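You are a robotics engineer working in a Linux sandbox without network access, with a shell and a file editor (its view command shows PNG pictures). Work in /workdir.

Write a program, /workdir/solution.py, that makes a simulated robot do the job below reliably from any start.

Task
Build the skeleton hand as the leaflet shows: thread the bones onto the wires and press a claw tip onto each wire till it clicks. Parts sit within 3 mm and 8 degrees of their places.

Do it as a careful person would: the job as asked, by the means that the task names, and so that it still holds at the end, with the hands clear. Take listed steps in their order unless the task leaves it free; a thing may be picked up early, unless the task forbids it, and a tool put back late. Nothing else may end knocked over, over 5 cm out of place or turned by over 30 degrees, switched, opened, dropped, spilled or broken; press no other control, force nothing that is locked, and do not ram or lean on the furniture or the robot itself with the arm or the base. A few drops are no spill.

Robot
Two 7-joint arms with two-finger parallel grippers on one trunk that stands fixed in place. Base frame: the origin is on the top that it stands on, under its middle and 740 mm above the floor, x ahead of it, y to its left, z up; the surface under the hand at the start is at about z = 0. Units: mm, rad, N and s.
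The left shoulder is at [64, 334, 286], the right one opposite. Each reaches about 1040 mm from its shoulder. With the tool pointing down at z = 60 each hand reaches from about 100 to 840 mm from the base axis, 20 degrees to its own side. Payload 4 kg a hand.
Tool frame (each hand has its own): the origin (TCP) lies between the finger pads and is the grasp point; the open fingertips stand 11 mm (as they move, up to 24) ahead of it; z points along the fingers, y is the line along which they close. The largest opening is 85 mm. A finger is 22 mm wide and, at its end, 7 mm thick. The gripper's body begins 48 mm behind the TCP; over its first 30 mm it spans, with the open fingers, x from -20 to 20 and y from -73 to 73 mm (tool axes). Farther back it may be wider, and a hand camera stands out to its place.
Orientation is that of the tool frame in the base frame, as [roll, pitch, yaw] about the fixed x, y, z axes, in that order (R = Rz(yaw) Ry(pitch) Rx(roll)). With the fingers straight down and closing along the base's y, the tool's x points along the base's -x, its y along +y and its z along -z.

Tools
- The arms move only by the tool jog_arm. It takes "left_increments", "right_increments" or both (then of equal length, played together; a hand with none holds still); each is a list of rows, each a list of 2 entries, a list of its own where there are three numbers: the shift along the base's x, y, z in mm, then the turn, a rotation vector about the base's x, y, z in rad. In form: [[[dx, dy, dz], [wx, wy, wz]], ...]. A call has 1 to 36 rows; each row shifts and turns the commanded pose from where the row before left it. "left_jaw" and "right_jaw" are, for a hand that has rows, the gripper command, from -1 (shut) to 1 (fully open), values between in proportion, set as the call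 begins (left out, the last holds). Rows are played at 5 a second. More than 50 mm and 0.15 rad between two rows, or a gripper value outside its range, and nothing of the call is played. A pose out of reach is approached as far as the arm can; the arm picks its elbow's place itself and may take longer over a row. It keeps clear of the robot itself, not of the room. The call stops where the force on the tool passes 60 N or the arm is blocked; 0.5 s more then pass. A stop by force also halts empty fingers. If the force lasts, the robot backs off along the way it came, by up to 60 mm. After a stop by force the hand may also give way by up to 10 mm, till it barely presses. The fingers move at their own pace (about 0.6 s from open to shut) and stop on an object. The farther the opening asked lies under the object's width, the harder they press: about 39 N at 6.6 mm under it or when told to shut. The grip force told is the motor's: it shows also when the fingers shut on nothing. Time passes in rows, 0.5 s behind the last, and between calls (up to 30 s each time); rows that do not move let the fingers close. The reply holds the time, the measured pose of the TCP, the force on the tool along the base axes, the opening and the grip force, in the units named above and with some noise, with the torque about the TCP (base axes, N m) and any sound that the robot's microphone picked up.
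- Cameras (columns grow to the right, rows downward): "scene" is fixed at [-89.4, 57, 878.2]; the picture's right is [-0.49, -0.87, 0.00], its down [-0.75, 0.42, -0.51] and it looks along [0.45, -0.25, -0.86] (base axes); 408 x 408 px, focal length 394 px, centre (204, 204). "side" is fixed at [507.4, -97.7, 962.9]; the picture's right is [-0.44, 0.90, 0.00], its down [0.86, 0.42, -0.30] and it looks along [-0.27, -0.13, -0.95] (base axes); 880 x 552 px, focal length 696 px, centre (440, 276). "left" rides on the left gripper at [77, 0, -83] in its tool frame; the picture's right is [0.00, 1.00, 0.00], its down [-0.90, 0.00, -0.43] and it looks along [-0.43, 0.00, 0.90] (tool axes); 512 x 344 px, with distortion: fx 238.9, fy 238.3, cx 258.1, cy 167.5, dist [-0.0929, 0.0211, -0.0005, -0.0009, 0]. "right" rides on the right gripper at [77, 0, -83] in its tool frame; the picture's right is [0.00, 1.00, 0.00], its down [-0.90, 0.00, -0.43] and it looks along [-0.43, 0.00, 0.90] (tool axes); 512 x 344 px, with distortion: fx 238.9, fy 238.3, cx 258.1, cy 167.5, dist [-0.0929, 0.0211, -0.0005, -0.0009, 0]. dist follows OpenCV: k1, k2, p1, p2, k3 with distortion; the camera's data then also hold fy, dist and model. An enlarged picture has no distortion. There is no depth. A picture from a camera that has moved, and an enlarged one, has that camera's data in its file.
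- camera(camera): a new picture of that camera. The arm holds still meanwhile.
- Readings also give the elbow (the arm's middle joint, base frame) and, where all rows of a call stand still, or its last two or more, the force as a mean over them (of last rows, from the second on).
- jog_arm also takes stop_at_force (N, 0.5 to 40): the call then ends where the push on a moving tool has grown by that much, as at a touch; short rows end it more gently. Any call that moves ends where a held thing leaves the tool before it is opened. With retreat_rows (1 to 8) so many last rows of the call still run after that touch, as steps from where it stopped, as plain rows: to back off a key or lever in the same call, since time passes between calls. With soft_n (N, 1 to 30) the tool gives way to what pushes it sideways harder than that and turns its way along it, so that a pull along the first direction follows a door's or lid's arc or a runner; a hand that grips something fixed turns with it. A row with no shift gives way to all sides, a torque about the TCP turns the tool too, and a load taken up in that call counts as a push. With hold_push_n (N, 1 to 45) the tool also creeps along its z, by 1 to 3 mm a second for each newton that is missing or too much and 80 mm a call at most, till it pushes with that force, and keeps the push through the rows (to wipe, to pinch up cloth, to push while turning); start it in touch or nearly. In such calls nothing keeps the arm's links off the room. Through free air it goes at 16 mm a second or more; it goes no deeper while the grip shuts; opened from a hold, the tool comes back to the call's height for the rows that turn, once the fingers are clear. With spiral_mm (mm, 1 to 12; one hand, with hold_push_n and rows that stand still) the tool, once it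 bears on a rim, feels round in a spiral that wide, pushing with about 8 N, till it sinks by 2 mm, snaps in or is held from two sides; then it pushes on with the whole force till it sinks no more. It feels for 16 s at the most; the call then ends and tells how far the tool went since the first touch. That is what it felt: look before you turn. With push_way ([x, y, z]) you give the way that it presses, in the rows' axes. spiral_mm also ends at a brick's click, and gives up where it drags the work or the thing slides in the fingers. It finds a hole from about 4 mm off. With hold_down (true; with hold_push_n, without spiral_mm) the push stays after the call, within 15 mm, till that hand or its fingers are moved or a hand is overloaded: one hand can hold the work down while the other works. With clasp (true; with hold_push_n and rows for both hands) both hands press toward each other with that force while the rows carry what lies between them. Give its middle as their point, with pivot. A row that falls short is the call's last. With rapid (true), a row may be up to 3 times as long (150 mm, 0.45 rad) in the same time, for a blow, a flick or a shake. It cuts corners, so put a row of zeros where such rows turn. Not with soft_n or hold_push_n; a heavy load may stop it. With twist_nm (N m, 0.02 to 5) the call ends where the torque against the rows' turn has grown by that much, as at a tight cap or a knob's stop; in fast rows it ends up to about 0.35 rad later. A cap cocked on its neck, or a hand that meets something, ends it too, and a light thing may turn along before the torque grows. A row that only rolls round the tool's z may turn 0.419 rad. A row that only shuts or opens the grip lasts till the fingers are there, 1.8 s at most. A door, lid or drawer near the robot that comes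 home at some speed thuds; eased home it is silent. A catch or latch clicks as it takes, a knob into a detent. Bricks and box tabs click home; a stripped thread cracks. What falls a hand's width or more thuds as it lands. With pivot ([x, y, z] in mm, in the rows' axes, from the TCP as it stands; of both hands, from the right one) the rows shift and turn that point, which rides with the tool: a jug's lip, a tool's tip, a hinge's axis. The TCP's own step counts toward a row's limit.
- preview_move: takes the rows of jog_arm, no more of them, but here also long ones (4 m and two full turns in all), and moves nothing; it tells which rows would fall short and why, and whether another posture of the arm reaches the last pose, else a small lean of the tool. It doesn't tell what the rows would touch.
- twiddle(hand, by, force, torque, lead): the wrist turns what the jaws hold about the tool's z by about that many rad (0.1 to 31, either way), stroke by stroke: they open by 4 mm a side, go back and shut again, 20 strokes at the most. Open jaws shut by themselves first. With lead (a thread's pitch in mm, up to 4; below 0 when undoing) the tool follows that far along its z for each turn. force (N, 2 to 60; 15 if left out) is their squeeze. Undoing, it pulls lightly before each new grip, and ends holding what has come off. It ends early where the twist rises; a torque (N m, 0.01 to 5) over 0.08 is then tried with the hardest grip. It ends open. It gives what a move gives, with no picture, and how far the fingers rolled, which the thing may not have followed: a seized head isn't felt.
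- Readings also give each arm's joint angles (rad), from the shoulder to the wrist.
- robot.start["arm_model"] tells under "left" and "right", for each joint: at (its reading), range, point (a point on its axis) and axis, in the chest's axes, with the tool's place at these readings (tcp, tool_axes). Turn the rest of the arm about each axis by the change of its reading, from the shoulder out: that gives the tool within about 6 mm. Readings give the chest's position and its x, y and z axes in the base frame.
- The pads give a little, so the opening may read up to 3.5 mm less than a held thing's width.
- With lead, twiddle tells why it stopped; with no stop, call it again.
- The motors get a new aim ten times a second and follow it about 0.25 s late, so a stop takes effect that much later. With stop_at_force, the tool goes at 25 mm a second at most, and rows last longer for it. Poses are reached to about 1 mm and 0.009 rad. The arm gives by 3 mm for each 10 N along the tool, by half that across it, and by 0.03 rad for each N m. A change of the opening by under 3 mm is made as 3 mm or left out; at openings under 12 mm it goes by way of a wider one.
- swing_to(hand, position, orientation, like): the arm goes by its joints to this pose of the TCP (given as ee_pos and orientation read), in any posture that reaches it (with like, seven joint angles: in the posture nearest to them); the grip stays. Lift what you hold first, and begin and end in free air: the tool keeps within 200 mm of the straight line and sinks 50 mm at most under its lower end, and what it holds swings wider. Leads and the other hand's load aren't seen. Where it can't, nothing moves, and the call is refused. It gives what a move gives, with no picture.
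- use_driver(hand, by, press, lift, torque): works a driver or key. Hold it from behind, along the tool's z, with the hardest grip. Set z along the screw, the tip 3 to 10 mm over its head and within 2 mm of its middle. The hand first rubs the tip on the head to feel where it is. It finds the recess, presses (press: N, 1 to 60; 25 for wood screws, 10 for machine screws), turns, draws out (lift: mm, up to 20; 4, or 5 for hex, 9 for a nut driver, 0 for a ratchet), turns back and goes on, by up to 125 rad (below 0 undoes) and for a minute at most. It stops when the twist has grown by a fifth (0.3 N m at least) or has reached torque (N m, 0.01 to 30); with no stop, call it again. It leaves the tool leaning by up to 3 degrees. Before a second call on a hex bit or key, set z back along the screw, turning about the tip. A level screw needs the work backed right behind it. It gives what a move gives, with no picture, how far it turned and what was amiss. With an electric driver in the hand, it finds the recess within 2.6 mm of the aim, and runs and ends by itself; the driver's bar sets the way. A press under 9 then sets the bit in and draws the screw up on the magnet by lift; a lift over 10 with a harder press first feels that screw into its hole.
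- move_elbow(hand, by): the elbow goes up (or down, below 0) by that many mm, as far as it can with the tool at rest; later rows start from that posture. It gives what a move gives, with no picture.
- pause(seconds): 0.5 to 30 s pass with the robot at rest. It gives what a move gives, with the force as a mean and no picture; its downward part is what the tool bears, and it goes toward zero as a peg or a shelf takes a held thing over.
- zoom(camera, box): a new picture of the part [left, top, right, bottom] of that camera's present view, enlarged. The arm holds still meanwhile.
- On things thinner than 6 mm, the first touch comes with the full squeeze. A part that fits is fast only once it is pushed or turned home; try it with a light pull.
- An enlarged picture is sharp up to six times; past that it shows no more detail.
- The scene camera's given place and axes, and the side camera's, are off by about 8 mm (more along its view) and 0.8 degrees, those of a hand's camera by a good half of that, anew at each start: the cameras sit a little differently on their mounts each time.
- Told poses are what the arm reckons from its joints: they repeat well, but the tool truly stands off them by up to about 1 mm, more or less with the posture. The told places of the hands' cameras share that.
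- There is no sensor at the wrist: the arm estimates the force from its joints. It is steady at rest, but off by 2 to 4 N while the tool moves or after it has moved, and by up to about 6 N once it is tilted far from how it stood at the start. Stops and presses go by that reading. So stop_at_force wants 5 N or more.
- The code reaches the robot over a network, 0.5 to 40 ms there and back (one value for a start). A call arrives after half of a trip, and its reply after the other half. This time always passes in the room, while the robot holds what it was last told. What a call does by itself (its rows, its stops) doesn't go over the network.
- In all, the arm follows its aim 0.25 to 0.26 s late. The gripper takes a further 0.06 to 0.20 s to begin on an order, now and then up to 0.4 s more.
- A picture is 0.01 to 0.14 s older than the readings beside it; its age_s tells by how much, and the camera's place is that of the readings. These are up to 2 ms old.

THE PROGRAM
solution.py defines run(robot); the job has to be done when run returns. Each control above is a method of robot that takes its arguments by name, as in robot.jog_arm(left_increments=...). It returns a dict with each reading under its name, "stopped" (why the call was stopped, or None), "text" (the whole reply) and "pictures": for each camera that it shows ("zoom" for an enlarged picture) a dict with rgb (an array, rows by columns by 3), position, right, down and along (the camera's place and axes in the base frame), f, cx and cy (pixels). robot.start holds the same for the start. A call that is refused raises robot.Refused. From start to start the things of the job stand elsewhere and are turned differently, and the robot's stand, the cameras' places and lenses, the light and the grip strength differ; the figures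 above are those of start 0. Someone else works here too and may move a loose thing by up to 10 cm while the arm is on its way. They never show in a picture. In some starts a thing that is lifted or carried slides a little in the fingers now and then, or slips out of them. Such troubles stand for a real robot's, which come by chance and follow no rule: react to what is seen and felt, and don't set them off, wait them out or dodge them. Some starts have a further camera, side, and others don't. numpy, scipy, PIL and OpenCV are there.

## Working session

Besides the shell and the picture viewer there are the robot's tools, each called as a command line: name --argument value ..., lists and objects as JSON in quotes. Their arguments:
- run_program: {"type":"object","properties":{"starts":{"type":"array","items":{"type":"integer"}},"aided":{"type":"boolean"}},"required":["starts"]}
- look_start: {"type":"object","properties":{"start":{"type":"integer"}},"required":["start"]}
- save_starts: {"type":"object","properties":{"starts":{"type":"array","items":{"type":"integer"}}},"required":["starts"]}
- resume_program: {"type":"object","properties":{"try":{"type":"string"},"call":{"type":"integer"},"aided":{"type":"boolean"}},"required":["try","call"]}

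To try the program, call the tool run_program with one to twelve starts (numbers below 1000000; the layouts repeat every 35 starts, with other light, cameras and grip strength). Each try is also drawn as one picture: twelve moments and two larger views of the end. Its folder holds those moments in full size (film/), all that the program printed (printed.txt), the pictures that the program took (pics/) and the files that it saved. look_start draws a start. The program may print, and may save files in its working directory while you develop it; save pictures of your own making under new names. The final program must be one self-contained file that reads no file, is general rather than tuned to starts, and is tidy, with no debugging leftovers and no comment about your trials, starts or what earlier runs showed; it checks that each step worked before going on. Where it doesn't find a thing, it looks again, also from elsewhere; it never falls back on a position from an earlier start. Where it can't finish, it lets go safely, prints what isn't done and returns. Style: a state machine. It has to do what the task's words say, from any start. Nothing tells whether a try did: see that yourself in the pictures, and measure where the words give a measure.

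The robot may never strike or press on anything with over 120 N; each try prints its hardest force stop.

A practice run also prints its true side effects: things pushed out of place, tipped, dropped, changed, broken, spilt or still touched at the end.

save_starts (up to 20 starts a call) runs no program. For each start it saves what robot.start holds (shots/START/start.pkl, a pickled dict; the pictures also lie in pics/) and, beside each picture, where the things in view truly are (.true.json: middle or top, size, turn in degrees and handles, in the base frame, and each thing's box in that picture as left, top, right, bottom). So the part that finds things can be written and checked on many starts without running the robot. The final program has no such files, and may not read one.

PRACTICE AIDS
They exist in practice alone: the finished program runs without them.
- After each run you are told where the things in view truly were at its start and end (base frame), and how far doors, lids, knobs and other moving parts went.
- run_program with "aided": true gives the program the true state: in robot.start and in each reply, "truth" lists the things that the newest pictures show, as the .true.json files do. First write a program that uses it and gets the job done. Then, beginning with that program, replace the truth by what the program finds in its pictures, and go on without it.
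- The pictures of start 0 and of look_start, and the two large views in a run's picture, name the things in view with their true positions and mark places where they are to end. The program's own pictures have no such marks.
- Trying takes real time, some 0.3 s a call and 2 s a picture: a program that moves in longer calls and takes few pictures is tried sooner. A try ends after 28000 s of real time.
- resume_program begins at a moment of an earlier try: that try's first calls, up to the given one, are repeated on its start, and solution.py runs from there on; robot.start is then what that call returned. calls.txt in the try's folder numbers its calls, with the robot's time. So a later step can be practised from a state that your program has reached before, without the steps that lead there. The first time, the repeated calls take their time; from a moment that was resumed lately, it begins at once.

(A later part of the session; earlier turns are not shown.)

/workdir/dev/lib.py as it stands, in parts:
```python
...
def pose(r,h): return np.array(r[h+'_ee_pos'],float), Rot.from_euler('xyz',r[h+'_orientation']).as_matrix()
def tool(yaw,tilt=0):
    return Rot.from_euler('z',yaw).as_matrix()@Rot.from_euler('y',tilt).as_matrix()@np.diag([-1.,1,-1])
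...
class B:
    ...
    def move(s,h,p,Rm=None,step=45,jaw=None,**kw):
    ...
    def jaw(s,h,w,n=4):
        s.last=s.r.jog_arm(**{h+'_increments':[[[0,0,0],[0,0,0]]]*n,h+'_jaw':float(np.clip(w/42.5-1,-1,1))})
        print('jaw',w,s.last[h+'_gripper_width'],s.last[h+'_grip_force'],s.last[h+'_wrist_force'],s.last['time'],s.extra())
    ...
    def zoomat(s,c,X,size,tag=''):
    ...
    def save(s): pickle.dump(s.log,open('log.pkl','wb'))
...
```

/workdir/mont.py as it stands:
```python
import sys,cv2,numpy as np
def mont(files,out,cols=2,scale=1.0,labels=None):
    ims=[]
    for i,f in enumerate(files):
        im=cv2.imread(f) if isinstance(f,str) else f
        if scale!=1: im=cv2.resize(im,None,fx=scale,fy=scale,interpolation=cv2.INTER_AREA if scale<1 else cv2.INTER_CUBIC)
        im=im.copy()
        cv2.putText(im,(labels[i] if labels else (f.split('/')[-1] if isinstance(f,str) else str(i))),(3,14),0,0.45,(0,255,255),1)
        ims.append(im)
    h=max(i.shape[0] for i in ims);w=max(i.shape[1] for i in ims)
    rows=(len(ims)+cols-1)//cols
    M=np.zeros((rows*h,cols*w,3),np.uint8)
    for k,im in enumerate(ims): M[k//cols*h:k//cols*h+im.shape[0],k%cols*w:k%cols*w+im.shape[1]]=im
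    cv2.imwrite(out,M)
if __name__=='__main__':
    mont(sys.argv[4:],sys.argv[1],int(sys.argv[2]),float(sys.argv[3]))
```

```bash
cd /workdir; cut -c1-220 runs/010_start0/printed.txt | head -24; ls runs/010_start0/pics | tr '\n' ' '; python3 mont.py v/a.png 3 0.9 runs/010_start0/pics/*zoom*.png
```

```text
right [ 300. -540.  280.] -> [300.1, -540.3, 280.6] dR 0.005 None F [2.0, -0.5, 4.0] w 18.5 38.9 q [-0.606, 0.065, 0.126, 1.883, -0.009, 1.201, 0.737] t 55.1 4.3 []
right [ 300. -540.   50.] -> [299.9, -541.1, 50.8] dR 0.007 None F [0.9, -1.9, 2.2] w 18.5 38.7 q [-0.702, 0.511, 0.035, 2.255, -0.052, 0.382, 0.782] t 57.5 2.9 []
right [ 300. -540.   27.] -> [299.4, -541.5, 27.8] dR 0.007 None F [-0.6, 0.9, 3.4] w 18.5 39.4 q [-0.71, 0.579, 0.026, 2.269, -0.056, 0.3, 0.787] t 59.0 1.7 []
jaw 34 34.4 0.1 [-0.7, 1.0, 3.5] 60.7 []
right [ 300. -540.  200.] -> [299.0, -541.2, 200.6] dR 0.003 None F [0.5, -0.1, 1.7] w 33.9 0.2 q [-0.677, 0.166, 0.058, 2.056, -0.012, 0.923, 0.744] t 62.1 1.0 []
   T claw tip [313.0, -542.0, 7.0] 42.0 106 [-10.0, 23.0]
right [ 300. -540.  200.] -> [299.8, -541.2, 200.2] dR 0.006 None F [0.9, 0.1, 1.7] w 34.4 0.1 q [-0.489, 0.164, 0.276, 2.065, -0.059, 0.922, -0.778] t 65.0 1.8 []
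right [ 300. -540.  200.] -> [299.8, -541.5, 200.5] dR 0.004 None F [1.6, -1.3, 2.6] w 34.4 0.0 q [-0.29, 0.169, 0.503, 2.072, -0.101, 0.922, -2.297] t 68.0 2.0 []
right [ 319.4 -542.   174.7] -> [320.0, -543.2, 175.5] dR 0.006 None F [0.0, -1.7, -0.3] w 34.4 0.0 q [-0.131, 0.894, 0.48, 1.443, 0.124, 1.698, -2.573] t 70.1 1.5 []
right [ 360.4 -542.    53.4] -> [360.1, -543.3, 53.4] dR 0.005 None F [-1.1, -0.9, -0.7] w 33.9 0.1 q [-0.155, 1.166, 0.429, 1.278, 0.03, 1.62, -2.635] t 71.2 0.8 []
right [ 319.4 -542.    24.7] -> [319.1, -542.9, 25.9] dR 0.005 None F [1.7, -1.3, -1.0] w 33.9 0.0 q [-0.164, 1.161, 0.417, 1.436, 0.038, 1.459, -2.646] t 73.8 1.7 []
jaw 0 18.5 39.0 [1.5, -2.3, -1.0] 75.6 []
right [ 319.4 -542.   144.7] -> [320.0, -543.4, 145.7] dR 0.005 None F [-0.4, -1.9, -2.2] w 18.5 38.3 q [-0.14, 0.942, 0.463, 1.454, 0.108, 1.646, -2.592] t 76.9 1.6 []
right [ 300. -540.  200.] -> [300.8, -540.8, 200.3] dR 0.005 None F [2.1, -1.2, 2.2] w 18.5 38.6 q [-0.298, 0.169, 0.489, 2.072, -0.096, 0.92, -2.304] t 79.6 3.2 []
right [ 300. -540.  200.] -> [300.3, -541.0, 199.6] dR 0.004 None F [2.1, -2.9, 2.0] w 18.5 38.8 q [-0.476, 0.169, 0.283, 2.061, -0.056, 0.923, -0.78] t 82.5 3.7 []
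right [ 300. -540.  200.] -> [299.8, -541.2, 200.1] dR 0.005 None F [2.4, 0.0, 1.0] w 18.5 39.2 q [-0.646, 0.168, 0.089, 2.056, -0.016, 0.922, 0.742] t 85.5 3.7 []
right [ 317.2 -540.   146.5] -> [317.5, -541.3, 146.9] dR 0.005 None F [0.2, -1.8, -0.2] w 18.5 39.5 q [-0.367, 0.778, 0.089, 1.566, 0.253, 1.525, 0.34] t 88.0 2.6 []
right [ 317.2 -540.    41.5] -> [317.3, -541.9, 42.4] dR 0.004 None F [0.3, -2.4, 0.8] w 18.5 39.3 q [-0.368, 0.97, 0.087, 1.588, 0.244, 1.319, 0.288] t 89.2 1.2 []
right [ 317.2 -540.    26.5] -> [316.7, -541.9, 27.0] dR 0.004 None F [-0.2, -1.3, -2.7] w 18.5 38.7 q [-0.368, 1.0, 0.087, 1.587, 0.244, 1.292, 0.281] t 90.3 1.2 []
   T claw tip [296.0, -542.0, 23.0] -13.0 7 [4.0, 43.0]
jaw 34 33.9 0.1 [-0.3, -1.3, -2.5] 92.1 []
right [ 352.5 -540.    61.8] -> [352.8, -541.5, 63.1] dR 0.006 None F [-0.6, -3.2, -0.9] w 33.9 0.0 q [-0.349, 0.976, 0.08, 1.459, 0.227, 1.443, 0.3] t 93.1 0.7 []
right [ 317.2 -540.   176.5] -> [317.9, -541.6, 177.7] dR 0.003 None F [0.5, -2.6, -0.2] w 33.9 0.1 q [-0.365, 0.731, 0.093, 1.541, 0.255, 1.597, 0.365] t 95.0 1.3 []
right [ 300. -540.  150.] -> [300.6, -541.7, 151.0] dR 0.001 None F [0.5, 0.0, 0.7] w 33.9 0.1 q [-0.719, 0.26, 0.009, 2.142, -0.003, 0.74, 0.73] t 96.9 1.3 []
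049_right.json 049_right.png 055_zoom.json 055_zoom.png 058_zoom.json 058_zoom.png 060_zoom.json 060_zoom.png 062_zoom.json 062_zoom.png 068_zoom.json 068_zoom.png 070_zoom.json 070_zoom.png 073_zoom.json 073_zoom.png 074_right.json 074_right.png 077_zoom.json 077_zoom.png 079_zoom.json 079_zoom.png 082_right.json 082_right.png 083_zoom.json 083_zoom.png 092_zoom.json 092_zoom.png 
```

View /workdir/v/a.png

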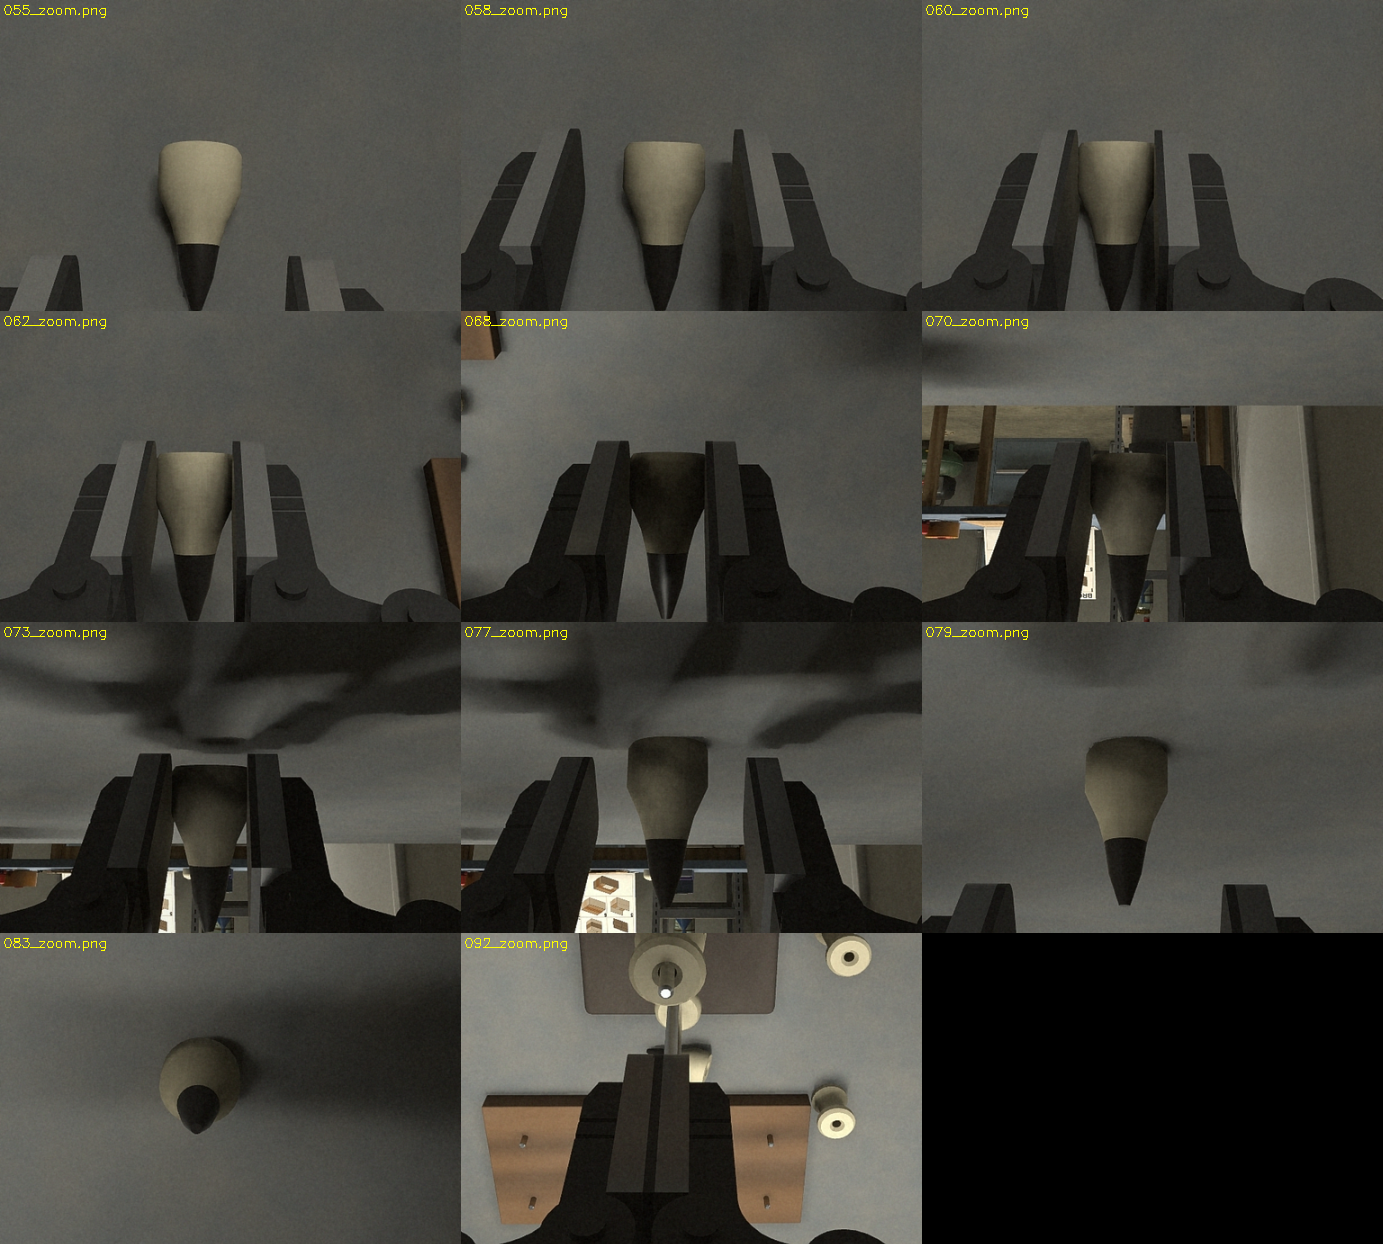

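```bash
cd /workdir; cat runs/010_start0/calls.txt | tail -18 | tr '\n' ';'; ls runs/010_start0/film
```

```text
60 92.2 s zoom;61 93.1 s jog_arm;62 93.2 s zoom;63 95.0 s jog_arm;64 96.9 s jog_arm;65 96.9 s camera;66 97.0 s zoom;67 98.0 s jog_arm;68 100.4 s jog_arm;69 102.1 s jog_arm;70 103.9 s jog_arm;71 107.6 s jog_arm;72 108.3 s jog_arm;73 108.4 s zoom;74 109.9 s jog_arm;75 110.6 s jog_arm;76 111.3 s jog_arm;77 112.1 s jog_arm;00_49s.png
01_55s.png
02_61s.png
03_68s.png
04_74s.png
05_80s.png
06_86s.png
07_92s.png
08_98s.png
09_104s.png
10_110s.png
11_112s.png
```

View /workdir/runs/010_start0/film.png

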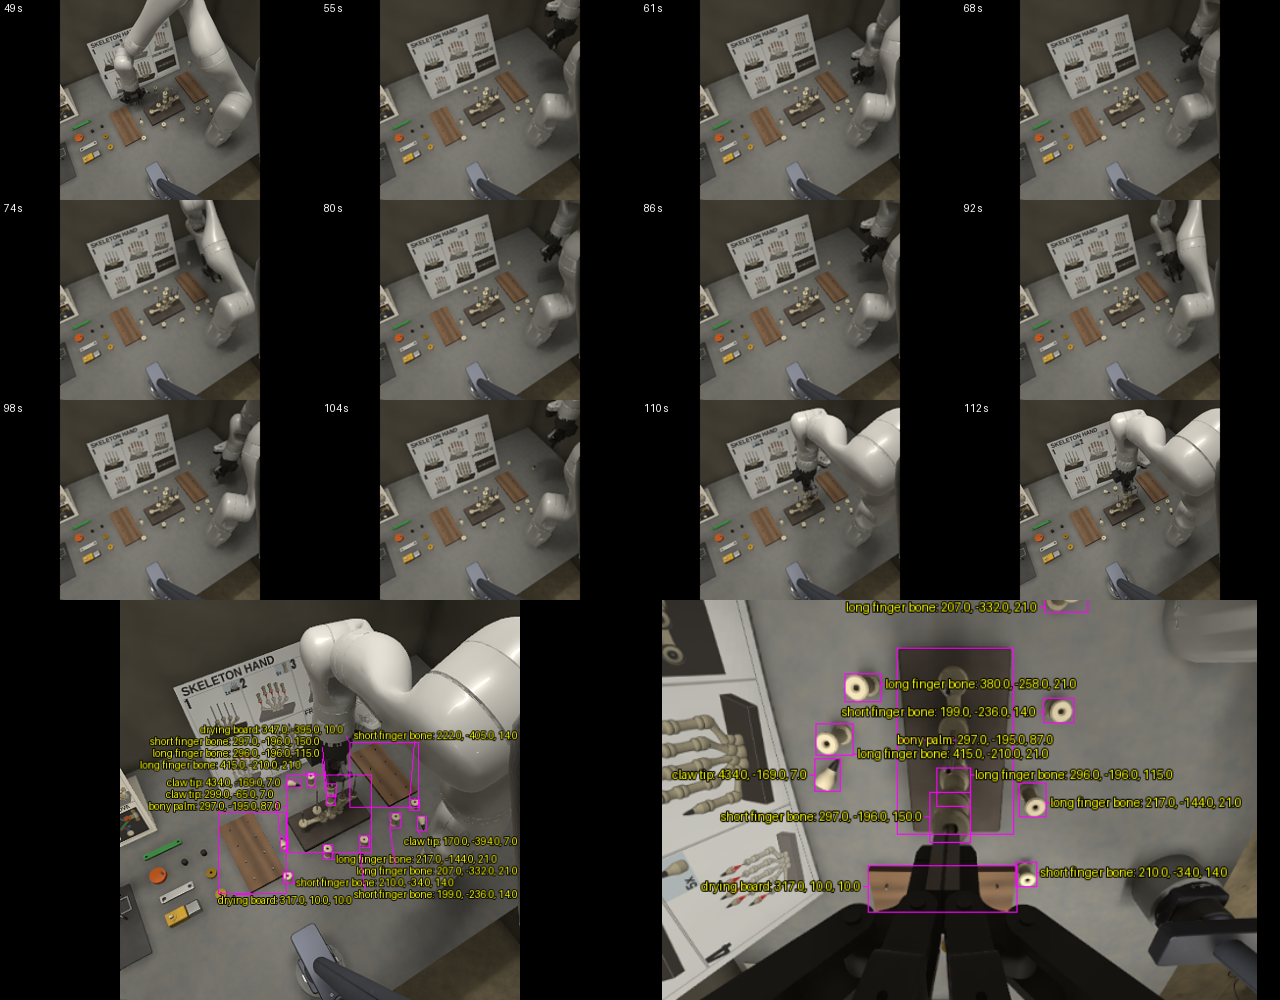

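```bash
cd /workdir; cat > solution.py <<'E'
import sys; sys.path.insert(0,'/workdir/dev')
from lib import *
def truth(b,near,cam='side'):
    r=b.r.camera(camera=cam); o=None
    for t in r['truth']:
        if np.linalg.norm(np.array(t['centre'][:2])-near[:2])<110 and 'claw' in t['name']: print('   T',t['name'],t['centre'],t['yaw'],t['tilt'],t['foot_top_z']); o=np.array(t['centre'])
    return o
rad=np.radians
def run(robot):
    st=pickle.load(open('/workdir/shots/0/start.pkl','rb'))
    robot.start.setdefault('arm_model',st['arm_model']); robot.start['pictures']=st['pictures']
    b=B(robot); h='right'; X=[298,-541]; S=np.array(X+[0.])
    b.cmd[h]=(np.array([300,-540,150.]),tool(np.pi))
    truth(b,S,h)
    b.move(h,X+[70]); truth(b,S,h); b.move(h,X+[28.3],stop_at_force=8); truth(b,S,h); b.jaw(h,0); truth(b,S,h)
    b.move(h,X+[200]); truth(b,S,h)
E
```

```text
(no output)
```

resume_program --try "010_start0" --call 66 --aided true

```text
start 0: the program ran to its end; ended at 104 s after 9 calls; force stops 0; side effects: none; picture: runs/011_start0/film.png
truly, at the start (base frame, mm): bony palm middle [297.0, -195.0, 87.0], turned -90.0 degrees; long finger bone middle [217.0, -144.0, 21.0], turned -39.0 degrees; long finger bone middle [207.0, -332.0, 21.0], turned 56.0 degrees; long finger bone middle [415.0, -210.0, 21.0], turned 117.0 degrees; long finger bone middle [340.0, -323.0, 21.0], turned 40.0 degrees; long finger bone middle [380.0, -258.0, 21.0], turned 156.0 degrees; short finger bone middle [210.0, -34.0, 14.0], turned -168.0 degrees; short finger bone middle [199.0, -236.0, 14.0], turned -9.0 degrees; short finger bone middle [454.0, -101.0, 14.0], turned -85.0 degrees; short finger bone middle [222.0, -405.0, 14.0], turned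 158.0 degrees; claw tip middle [417.0, -81.0, 7.0], turned 30.0 degrees; claw tip middle [434.0, -169.0, 7.0], turned -82.0 degrees; claw tip middle [299.0, -65.0, 7.0], turned -112.0 degrees; claw tip middle [497.0, -487.0, 7.0], turned -11.0 degrees; claw tip middle [170.0, -394.0, 7.0], turned -159.0 degrees; drying board middle [347.0, -395.0, 10.0], turned -90.0 degrees
truly, at the end (base frame, mm): bony palm middle [297.0, -195.0, 87.0], turned -90.0 degrees; long finger bone middle [217.0, -144.0, 21.0], turned -39.0 degrees; long finger bone middle [207.0, -332.0, 21.0], turned 56.0 degrees; long finger bone middle [415.0, -210.0, 21.0], turned 117.0 degrees; long finger bone middle [296.0, -196.0, 115.0], turned 13.0 degrees; long finger bone middle [380.0, -258.0, 21.0], turned 156.0 degrees; short finger bone middle [210.0, -34.0, 14.0], turned -168.0 degrees; short finger bone middle [199.0, -236.0, 14.0], turned -9.0 degrees; short finger bone middle [297.0, -196.0, 150.0], turned -33.0 degrees; short finger bone middle [222.0, -405.0, 14.0], turned 158.0 degrees; claw tip middle [385.0, -577.0, 18.0], turned -19.0 degrees; claw tip middle [434.0, -169.0, 7.0], turned -82.0 degrees; claw tip middle [299.0, -65.0, 7.0], turned -112.0 degrees; claw tip middle [497.0, -487.0, 7.0], turned -11.0 degrees; claw tip middle [170.0, -394.0, 7.0], turned -159.0 degrees; drying board middle [347.0, -395.0, 10.0], turned -90.0 degrees
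   T claw tip [298.0, -541.0, 18.0] -15.0 0 [0.0, 36.0]
right [ 298 -541   70] -> [298.6, -541.9, 70.7] dR 0.003 None F [0.7, -2.2, 1.3] w 33.9 0.0 q [-0.726, 0.454, 0.007, 2.243, -0.01, 0.447, 0.742] t 98.1 1.0 []
   T claw tip [367.0, -569.0, 18.0] -16.0 0 [0.0, 36.0]
right [ 298.  -541.    28.3] -> [298.1, -541.7, 28.7] dR 0.004 None F [0.4, -2.3, 2.4] w 33.9 0.0 q [-0.73, 0.574, 0.003, 2.274, -0.01, 0.295, 0.744] t 100.3 1.3 []
   T claw tip [385.0, -577.0, 18.0] -19.0 0 [0.0, 36.0]
jaw 0 0.0 30.2 [0.4, -2.4, 2.4] 102.1 []
   T claw tip [385.0, -577.0, 18.0] -19.0 0 [0.0, 36.0]
right [ 298 -541  200] -> [298.4, -541.4, 201.0] dR 0.002 None F [1.2, -0.4, 2.6] w 0.0 29.7 q [-0.723, 0.162, 0.009, 2.058, -0.002, 0.92, 0.733] t 103.5 1.1 []
   T claw tip [385.0, -577.0, 18.0] -19.0 0 [0.0, 36.0]
```

```bash
cd /workdir; tail -2 runs/011_start0/calls.txt; cat > solution.py <<'E'
import sys; sys.path.insert(0,'/workdir/dev')
from lib import *
def truth(b,near,cam='side'):
    r=b.r.camera(camera=cam); o=None
    for t in r['truth']:
        if np.linalg.norm(np.array(t['centre'][:2])-near[:2])<30: print('   T',t['name'],t['centre'],t['yaw'],t['tilt'],t['foot_top_z']); o=np.array(t['centre'])
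    return o
rad=np.radians
def settle(b,h,p,R):
    for i in range(2):
        b.cmd[h]=pose(b.last,h); b.move(h,p,R)
def run(robot):
    st=pickle.load(open('/workdir/shots/0/start.pkl','rb'))
    robot.start.setdefault('arm_model',st['arm_model']); robot.start['pictures']=st['pictures']
    b=B(robot); h='right'; X=[385,-577]; W=np.array([297,-195.,173.5])
    b.jaw(h,36); b.move(h,X+[150],tool(np.pi)); b.move(h,X+[70]); b.zoomat(h,X+[18],70); b.move(h,X+[28.3],stop_at_force=8); b.jaw(h,0)
    b.move(h,X+[280]); b.move(h,[297,-195,280],tool(np.pi/2)); b.move(h,[297,-195,240]); b.zoomat(h,[297,-195,215],60)
    b.move(h,[297,-195,206]); settle(b,h,[297,-195.3,204],tool(np.pi/2)); b.zoomat(h,W,60)
    for k in range(26):
        b.move(h,[297,-195.3,203-k]); 
        if k%3==0: truth(b,W,h)
        if abs(b.last['right_wrist_force'][2])>50: break
    b.zoomat(h,W,60); b.jaw(h,32); truth(b,W,h); b.move(h,[297,-195,240]); b.zoomat(h,W,60); truth(b,W,h)
    b.save()
E
```

```text
74 103.5 s jog_arm
75 103.5 s camera
```

resume_program --try "011_start0" --call 75 --aided true

```text
start 0: the program ran to its end; ended at 141 s after 52 calls; force stops 0; side effects: none; picture: runs/012_start0/film.png
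truly, at the start (base frame, mm): bony palm middle [297.0, -195.0, 87.0], turned -90.0 degrees; long finger bone middle [217.0, -144.0, 21.0], turned -39.0 degrees; long finger bone middle [207.0, -332.0, 21.0], turned 56.0 degrees; long finger bone middle [415.0, -210.0, 21.0], turned 117.0 degrees; long finger bone middle [340.0, -323.0, 21.0], turned 40.0 degrees; long finger bone middle [380.0, -258.0, 21.0], turned 156.0 degrees; short finger bone middle [210.0, -34.0, 14.0], turned -168.0 degrees; short finger bone middle [199.0, -236.0, 14.0], turned -9.0 degrees; short finger bone middle [454.0, -101.0, 14.0], turned -85.0 degrees; short finger bone middle [222.0, -405.0, 14.0], turned 158.0 degrees; claw tip middle [417.0, -81.0, 7.0], turned 30.0 degrees; claw tip middle [434.0, -169.0, 7.0], turned -82.0 degrees; claw tip middle [299.0, -65.0, 7.0], turned -112.0 degrees; claw tip middle [497.0, -487.0, 7.0], turned -11.0 degrees; claw tip middle [170.0, -394.0, 7.0], turned -159.0 degrees; drying board middle [347.0, -395.0, 10.0], turned -90.0 degrees
truly, at the end (base frame, mm): bony palm middle [297.0, -195.0, 87.0], turned -90.0 degrees; long finger bone middle [217.0, -144.0, 21.0], turned -39.0 degrees; long finger bone middle [207.0, -332.0, 21.0], turned 56.0 degrees; long finger bone middle [415.0, -210.0, 21.0], turned 117.0 degrees; long finger bone middle [297.0, -196.0, 115.0], turned 14.0 degrees; long finger bone middle [380.0, -258.0, 21.0], turned 156.0 degrees; short finger bone middle [210.0, -34.0, 14.0], turned -168.0 degrees; short finger bone middle [199.0, -236.0, 14.0], turned -9.0 degrees; short finger bone middle [296.0, -196.0, 150.0], turned -32.0 degrees; short finger bone middle [222.0, -405.0, 14.0], turned 158.0 degrees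; claw tip middle [297.0, -196.0, 182.0], turned -111.0 degrees; claw tip middle [434.0, -169.0, 7.0], turned -82.0 degrees; claw tip middle [299.0, -65.0, 7.0], turned -112.0 degrees; claw tip middle [497.0, -487.0, 7.0], turned -11.0 degrees; claw tip middle [170.0, -394.0, 7.0], turned -159.0 degrees; drying board middle [347.0, -395.0, 10.0], turned -90.0 degrees
4, 25.5] w 18.5 38.2 q [0.023, 0.112, -0.527, 2.196, 0.07, 0.845, -2.161] t 132.4 1.6 []
right [ 297.  -195.3  186. ] -> [297.1, -194.4, 186.8] dR 0.004 None F [-2.7, 0.8, 25.5] w 18.5 39.0 q [0.024, 0.115, -0.527, 2.197, 0.072, 0.84, -2.164] t 133.2 1.6 []
right [ 297.  -195.3  185. ] -> [297.1, -194.4, 185.9] dR 0.002 None F [-4.3, 0.9, 27.7] w 18.5 38.8 q [0.023, 0.117, -0.525, 2.199, 0.072, 0.836, -2.162] t 133.9 2.0 []
   T bony palm [297.0, -195.0, 87.0] -90.0 0 [0.0, 173.0]
   T long finger bone [297.0, -196.0, 115.0] 13.0 0 [94.0, 136.0]
   T short finger bone [297.0, -196.0, 150.0] -33.0 0 [136.0, 163.0]
   T claw tip [297.0, -196.0, 181.0] -112.0 2 [163.0, 200.0]
right [ 297.  -195.3  184. ] -> [297.0, -194.4, 185.8] dR 0.004 None F [-3.0, -0.6, 29.3] w 18.5 38.5 q [0.024, 0.117, -0.525, 2.199, 0.073, 0.834, -2.166] t 134.7 2.5 []
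right [ 297.  -195.3  183. ] -> [297.0, -194.4, 185.7] dR 0.005 None F [-3.5, -0.8, 31.9] w 18.5 38.9 q [0.026, 0.117, -0.525, 2.201, 0.075, 0.834, -2.168] t 135.4 2.5 []
right [ 297.  -195.3  182. ] -> [297.0, -194.4, 185.6] dR 0.005 None F [-4.0, -1.3, 34.3] w 18.5 38.8 q [0.026, 0.117, -0.525, 2.201, 0.075, 0.833, -2.168] t 136.1 2.3 []
   T bony palm [297.0, -195.0, 87.0] -90.0 0 [0.0, 173.0]
   T long finger bone [297.0, -196.0, 115.0] 13.0 0 [94.0, 136.0]
   T short finger bone [297.0, -196.0, 149.0] -32.0 0 [136.0, 163.0]
   T claw tip [297.0, -196.0, 181.0] -112.0 1 [163.0, 200.0]
right [ 297.  -195.3  181. ] -> [297.0, -194.4, 185.4] dR 0.005 None F [-4.5, -1.7, 37.1] w 18.5 39.0 q [0.026, 0.117, -0.525, 2.201, 0.075, 0.833, -2.169] t 136.9 2.4 []
right [ 297.  -195.3  180. ] -> [297.2, -194.8, 185.0] dR 0.002 None F [-7.8, -0.6, 50.1] w 18.5 38.4 q [0.026, 0.119, -0.525, 2.203, 0.075, 0.831, -2.166] t 137.7 2.5 []
jaw 32 31.9 0.0 [2.1, -1.6, 3.4] 140.1 []
   T bony palm [297.0, -195.0, 87.0] -90.0 0 [0.0, 173.0]
   T long finger bone [297.0, -196.0, 115.0] 14.0 0 [94.0, 136.0]
   T short finger bone [296.0, -196.0, 150.0] -32.0 0 [136.0, 163.0]
   T claw tip [297.0, -196.0, 182.0] -111.0 1 [164.0, 200.0]
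right [ 297 -195  240] -> [296.3, -197.9, 222.2] dR 0.007 None F [0.9, -0.8, 0.6] w 31.9 0.1 q [0.0, 0.04, -0.511, 2.124, 0.017, 0.981, -2.089] t 141.1 0.7 []
   T bony palm [297.0, -195.0, 87.0] -90.0 0 [0.0, 173.0]
   T long finger bone [297.0, -196.0, 115.0] 14.0 0 [94.0, 136.0]
   T short finger bone [296.0, -196.0, 150.0] -32.0 0 [136.0, 163.0]
   T claw tip [297.0, -196.0, 182.0] -111.0 1 [164.0, 200.0]
```

```bash
cd /workdir; sed 's/ q \[[^]]*\]//' runs/012_start0/printed.txt | cut -c1-200; python3 mont.py v/a.png 3 0.9 runs/012_start0/pics/*zoom*.png
```

```text
jaw 36 36.1 0.0 [3.0, -0.4, 1.0] 105.3 []
right [ 385 -577  150] -> [385.3, -577.8, 149.5] dR 0.004 None F [0.6, -1.5, 3.2] w 36.1 0.0 t 106.4 0.9 []
right [ 385 -577   70] -> [384.9, -577.6, 69.9] dR 0.003 None F [0.8, -1.8, 2.2] w 36.1 0.1 t 107.3 0.8 []
right [ 385.  -577.    28.3] -> [384.8, -577.2, 28.2] dR 0.002 None F [0.3, -1.0, 1.7] w 36.1 0.0 t 109.6 1.5 []
jaw 0 18.5 38.9 [0.4, -1.1, 1.8] 111.3 []
right [ 385 -577  280] -> [384.1, -577.1, 279.8] dR 0.001 None F [0.8, -1.7, 0.7] w 18.5 39.3 t 113.1 2.5 []
right [ 297 -195  280] -> [296.6, -195.2, 279.1] dR 0.005 None F [-1.0, -2.4, 2.4] w 18.5 38.6 t 116.5 4.8 []
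right [ 297 -195  240] -> [296.9, -195.9, 238.9] dR 0.005 None F [0.7, -0.2, 1.7] w 18.5 38.5 t 117.2 1.1 []
right [ 297 -195  206] -> [296.1, -195.9, 205.2] dR 0.006 None F [0.4, -2.0, 2.9] w 18.5 38.4 t 118.2 1.2 []
right [ 297.  -195.3  204. ] -> [297.5, -195.5, 204.3] dR 0.010 None F [0.2, -0.6, 4.1] w 18.5 39.4 t 118.9 1.1 []
right [ 297.  -195.3  204. ] -> [297.7, -195.2, 203.4] dR 0.006 None F [1.0, -1.0, 2.2] w 18.5 38.0 t 119.6 1.1 []
right [ 297.  -195.3  203. ] -> [297.7, -195.2, 203.0] dR 0.005 None F [1.7, -0.4, 4.3] w 18.5 39.2 t 120.5 1.4 []
   T bony palm [297.0, -195.0, 87.0] -90.0 0 [0.0, 173.0]
   T long finger bone [296.0, -196.0, 115.0] 13.0 0 [94.0, 136.0]
   T short finger bone [297.0, -196.0, 150.0] -33.0 0 [136.0, 163.0]
   T claw tip [298.0, -197.0, 192.0] -108.0 0 [174.0, 210.0]
right [ 297.  -195.3  202. ] -> [297.5, -195.3, 202.1] dR 0.006 None F [0.5, -1.1, 3.3] w 18.5 39.4 t 121.3 1.2 []
right [ 297.  -195.3  201. ] -> [297.2, -194.8, 201.2] dR 0.006 None F [-0.2, 0.0, 4.9] w 18.5 38.7 t 122.0 1.4 []
right [ 297.  -195.3  200. ] -> [297.1, -195.0, 200.4] dR 0.006 None F [-0.1, -1.5, 5.8] w 18.5 38.8 t 122.7 1.3 []
   T bony palm [297.0, -195.0, 87.0] -90.0 0 [0.0, 173.0]
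   T long finger bone [297.0, -196.0, 115.0] 13.0 0 [94.0, 136.0]
   T short finger bone [297.0, -196.0, 150.0] -33.0 0 [136.0, 163.0]
   T claw tip [297.0, -197.0, 190.0] -109.0 3 [172.0, 209.0]
right [ 297.  -195.3  199. ] -> [297.1, -194.9, 199.6] dR 0.005 None F [0.4, -0.6, 6.7] w 18.5 38.6 t 123.5 1.4 []
right [ 297.  -195.3  198. ] -> [297.1, -194.9, 199.6] dR 0.006 None F [0.3, -0.6, 6.6] w 18.5 39.2 t 124.2 1.3 []
right [ 297.  -195.3  197. ] -> [297.2, -194.8, 198.7] dR 0.005 None F [0.6, 0.8, 8.2] w 18.5 38.6 t 125.0 1.3 []
   T bony palm [297.0, -195.0, 87.0] -90.0 0 [0.0, 173.0]
   T long finger bone [297.0, -196.0, 115.0] 13.0 0 [94.0, 136.0]
   T short finger bone [297.0, -196.0, 150.0] -33.0 0 [136.0, 163.0]
   T claw tip [297.0, -197.0, 189.0] -109.0 3 [170.0, 207.0]
right [ 297.  -195.3  196. ] -> [297.1, -195.0, 197.8] dR 0.007 None F [-2.6, 0.4, 10.2] w 18.5 38.0 t 125.8 1.3 []
right [ 297.  -195.3  195. ] -> [297.0, -194.9, 197.4] dR 0.006 None F [-1.1, -1.8, 11.3] w 18.5 38.8 t 126.5 1.3 []
right [ 297.  -195.3  194. ] -> [297.1, -194.9, 197.3] dR 0.007 None F [-3.0, -1.4, 12.3] w 18.5 39.2 t 127.2 1.3 []
   T bony palm [297.0, -195.0, 87.0] -90.0 0 [0.0, 173.0]
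   T long finger bone [297.0, -196.0, 115.0] 13.0 0 [94.0, 136.0]
   T short finger bone [297.0, -196.0, 150.0] -33.0 0 [136.0, 163.0]
   T claw tip [297.0, -197.0, 187.0] -109.0 3 [168.0, 206.0]
right [ 297.  -195.3  193. ] -> [297.2, -194.9, 196.8] dR 0.004 None F [-2.5, -2.5, 13.8] w 18.5 38.5 t 128.0 1.3 []
right [ 297.  -195.3  192. ] -> [297.5, -194.8, 196.2] dR 0.007 None F [-4.6, -1.9, 16.4] w 18.5 38.9 t 128.7 1.4 []
right [ 297.  -195.3  191. ] -> [297.3, -194.5, 192.1] dR 0.004 None F [0.1, 0.5, 16.2] w 18.5 39.1 t 129.4 1.7 ['heard: snap']
   T bony palm [297.0, -195.0, 87.0] -90.0 0 [0.0, 173.0]
   T long finger bone [297.0, -196.0, 115.0] 13.0 0 [94.0, 136.0]
   T short finger bone [297.0, -196.0, 150.0] -33.0 0 [136.0, 163.0]
   T claw tip [297.0, -197.0, 181.0] -109.0 3 [163.0, 200.0]
right [ 297.  -195.3  190. ] -> [297.3, -194.5, 192.1] dR 0.006 None F [-0.6, -0.3, 20.0] w 18.5 38.4 t 130.2 1.7 []
right [ 297.  -195.3  189. ] -> [297.3, -194.5, 192.1] dR 0.005 None F [-1.1, -0.6, 22.5] w 18.5 38.8 t 130.9 2.2 []
right [ 297.  -195.3  188. ] -> [297.4, -194.5, 191.9] dR 0.004 None F [-3.3, 0.3, 25.3] w 18.5 38.7 t 131.7 2.1 []
   T bony palm [297.0, -195.0, 87.0] -90.0 0 [0.0, 173.0]
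   T long finger bone [297.0, -196.0, 115.0] 13.0 0 [94.0, 136.0]
   T short finger bone [297.0, -196.0, 150.0] -33.0 0 [136.0, 163.0]
   T claw tip [297.0, -197.0, 181.0] -109.0 3 [163.0, 200.0]
right [ 297.  -195.3  187. ] -> [297.3, -194.7, 188.0] dR 0.004 None F [-3.6, -0.4, 25.5] w 18.5 38.2 t 132.4 1.6 []
right [ 297.  -195.3  186. ] -> [297.1, -194.4, 186.8] dR 0.004 None F [-2.7, 0.8, 25.5] w 18.5 39.0 t 133.2 1.6 []
right [ 297.  -195.3  185. ] -> [297.1, -194.4, 185.9] dR 0.002 None F [-4.3, 0.9, 27.7] w 18.5 38.8 t 133.9 2.0 []
   T bony palm [297.0, -195.0, 87.0] -90.0 0 [0.0, 173.0]
   T long finger bone [297.0, -196.0, 115.0] 13.0 0 [94.0, 136.0]
   T short finger bone [297.0, -196.0, 150.0] -33.0 0 [136.0, 163.0]
   T claw tip [297.0, -196.0, 181.0] -112.0 2 [163.0, 200.0]
right [ 297.  -195.3  184. ] -> [297.0, -194.4, 185.8] dR 0.004 None F [-3.0, -0.6, 29.3] w 18.5 38.5 t 134.7 2.5 []
right [ 297.  -195.3  183. ] -> [297.0, -194.4, 185.7] dR 0.005 None F [-3.5, -0.8, 31.9] w 18.5 38.9 t 135.4 2.5 []
right [ 297.  -195.3  182. ] -> [297.0, -194.4, 185.6] dR 0.005 None F [-4.0, -1.3, 34.3] w 18.5 38.8 t 136.1 2.3 []
   T bony palm [297.0, -195.0, 87.0] -90.0 0 [0.0, 173.0]
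   T long finger bone [297.0, -196.0, 115.0] 13.0 0 [94.0, 136.0]
   T short finger bone [297.0, -196.0, 149.0] -32.0 0 [136.0, 163.0]
   T claw tip [297.0, -196.0, 181.0] -112.0 1 [163.0, 200.0]
right [ 297.  -195.3  181. ] -> [297.0, -194.4, 185.4] dR 0.005 None F [-4.5, -1.7, 37.1] w 18.5 39.0 t 136.9 2.4 []
right [ 297.  -195.3  180. ] -> [297.2, -194.8, 185.0] dR 0.002 None F [-7.8, -0.6, 50.1] w 18.5 38.4 t 137.7 2.5 []
jaw 32 31.9 0.0 [2.1, -1.6, 3.4] 140.1 []
   T bony palm [297.0, -195.0, 87.0] -90.0 0 [0.0, 173.0]
   T long finger bone [297.0, -196.0, 115.0] 14.0 0 [94.0, 136.0]
   T short finger bone [296.0, -196.0, 150.0] -32.0 0 [136.0, 163.0]
   T claw tip [297.0, -196.0, 182.0] -111.0 1 [164.0, 200.0]
right [ 297 -195  240] -> [296.3, -197.9, 222.2] dR 0.007 None F [0.9, -0.8, 0.6] w 31.9 0.1 t 141.1 0.7 []
   T bony palm [297.0, -195.0, 87.0] -90.0 0 [0.0, 173.0]
   T long finger bone [297.0, -196.0, 115.0] 14.0 0 [94.0, 136.0]
   T short finger bone [296.0, -196.0, 150.0] -32.0 0 [136.0, 163.0]
   T claw tip [297.0, -196.0, 182.0] -111.0 1 [164.0, 200.0]
```

View /workdir/v/a.png

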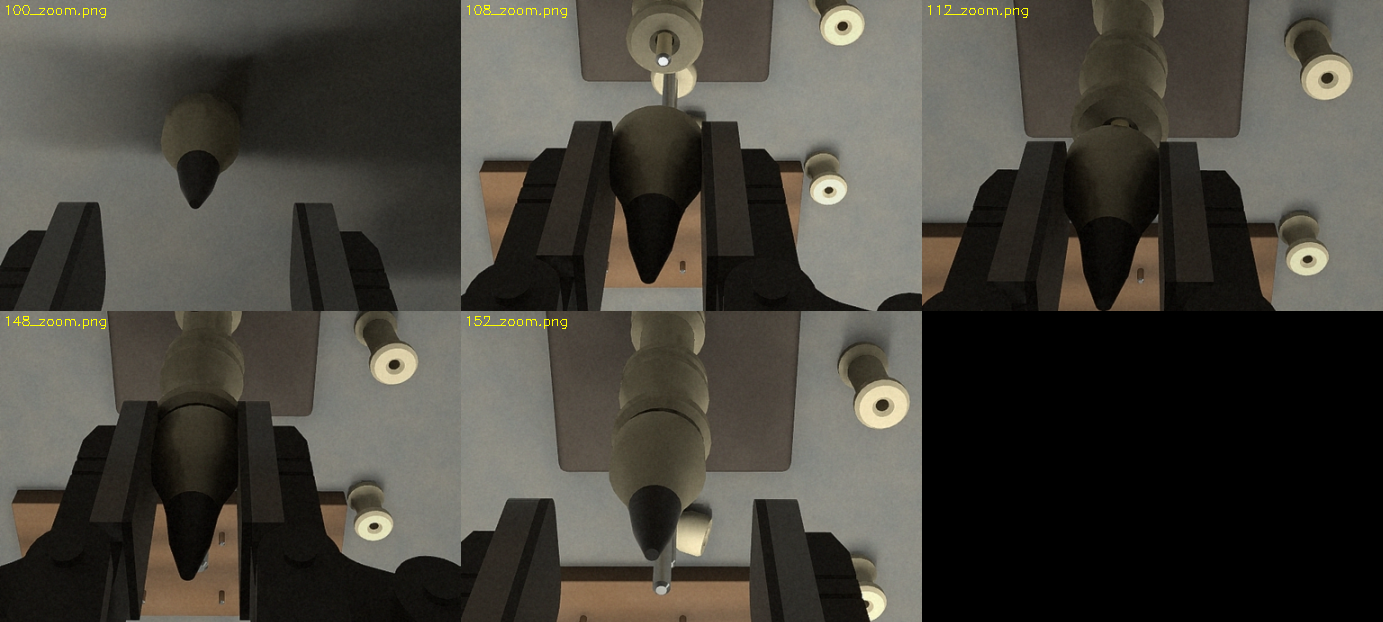

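```bash
cd /workdir; python3 -c "
import pickle
L=pickle.load(open('runs/012_start0/log.pkl','rb'))
for l in L: print(l['state']['time'],l['state']['right_ee_pos'],l['reply'].get('time'),l['reply'].get('right_ee_pos'),l['pic']['position'].round(1),l['pic'].get('age_s'), list(l['reply']))
"; tail -8 runs/012_start0/calls.txt; python3 -c "
import pickle
d=pickle.load(open('/workdir/shots/0/start.pkl','rb'))
print(d['text']); print(d['arm_model']['right'])"
```

```text
107.3 [384.9, -577.6, 69.9] None None [ 461.5 -577.9  152.9] 0.043 ['stopped', '3.12 times; it has an f, cx and cy of its own', 'truth']
117.2 [296.9, -195.9, 238.9] None None [ 296.8 -273.7  321.8] 0.015 ['stopped', '3.04 times; it has an f, cx and cy of its own', 'truth']
119.6 [297.7, -195.2, 203.4] None None [ 297.9 -273.   286.1] 0.023 ['stopped', '3.17 times; it has an f, cx and cy of its own', 'truth']
137.7 [297.2, -194.8, 185.0] None None [ 296.7 -272.4  267.4] 0.046 ['stopped', '2.74 times; it has an f, cx and cy of its own', 'truth']
141.1 [296.3, -197.9, 222.2] None None [ 296.5 -275.2  305. ] 0.021 ['stopped', '3.61 times; it has an f, cx and cy of its own', 'truth']
120 136.9 s jog_arm
121 137.7 s jog_arm
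122 137.7 s zoom
123 140.1 s jog_arm
124 140.2 s camera
125 141.1 s jog_arm
126 141.1 s zoom
127 141.2 s camera
time: 0.0
left_ee_pos: [459.6, -12.4, 360.4]
left_orientation: [-3.14, 0.0, 3.142]
left_wrist_force: [0.0, 0.0, 0.0]
left_wrist_torque: [0.0, 0.0, 0.0]
left_gripper_width: 85.1
left_grip_force: 0.0
left_joint angles: [0.763, 0.527, 0.113, 0.977, -0.058, 1.639, 2.473]
left_elbow: [216.9, 186.7, 648.9]
right_ee_pos: [453.2, -600.5, 255.6]
right_orientation: [-3.138, -0.002, -3.138]
right_wrist_force: [0.0, 0.0, 0.0]
right_wrist_torque: [0.0, 0.0, 0.0]
right_gripper_width: 85.1
right_grip_force: 0.0
right_joint angles: [-0.358, 0.45, 0.377, 1.468, -0.166, 1.253, -2.386]
right_elbow: [231.1, -400.1, 664.1]
chest position: [0.0, 0.0, 285.6]
chest axes: [[1.0, 0.0, 0.0], [0.0, 1.0, 0.0], [0.0, 0.0, 1.0]]
{'at': [-0.35797, 0.44995, 0.37682, 1.46852, -0.16633, 1.25402, -2.38552], 'range': [[-3.05433, 3.05433], [-2.19911, 2.19911], [-3.05433, 3.05433], [0.03491, 2.53073], [-3.05433, 3.05433], [-2.04204, 2.04204], [-3.05433, 3.05433]], 'point': [[60.0, -330.0, -128.3], [58.1, -335.0, 0.0], [141.6, -373.1, 189.5], [231.3, -400.3, 377.9], [379.9, -531.0, 312.2], [453.5, -599.7, 279.3], [453.5, -600.1, 111.9]], 'axis': [[0.0, 0.0, 1.0], [0.3503, 0.9366, 0.0], [-0.4073, 0.1523, -0.9005], [0.6361, 0.7548, -0.16], [-0.6935, 0.6502, 0.3103], [0.6833, 0.7301, -0.0027], [0.0009, 0.0029, 1.0]], 'slides': [False, False, False, False, False, False, False], 'tcp': [453.3, -600.5, -30.2], 'tool_axes': [[-1.0, -0.0037, 0.0009], [-0.0037, 1.0, -0.0029], [-0.0009, -0.0029, -1.0]]}
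```

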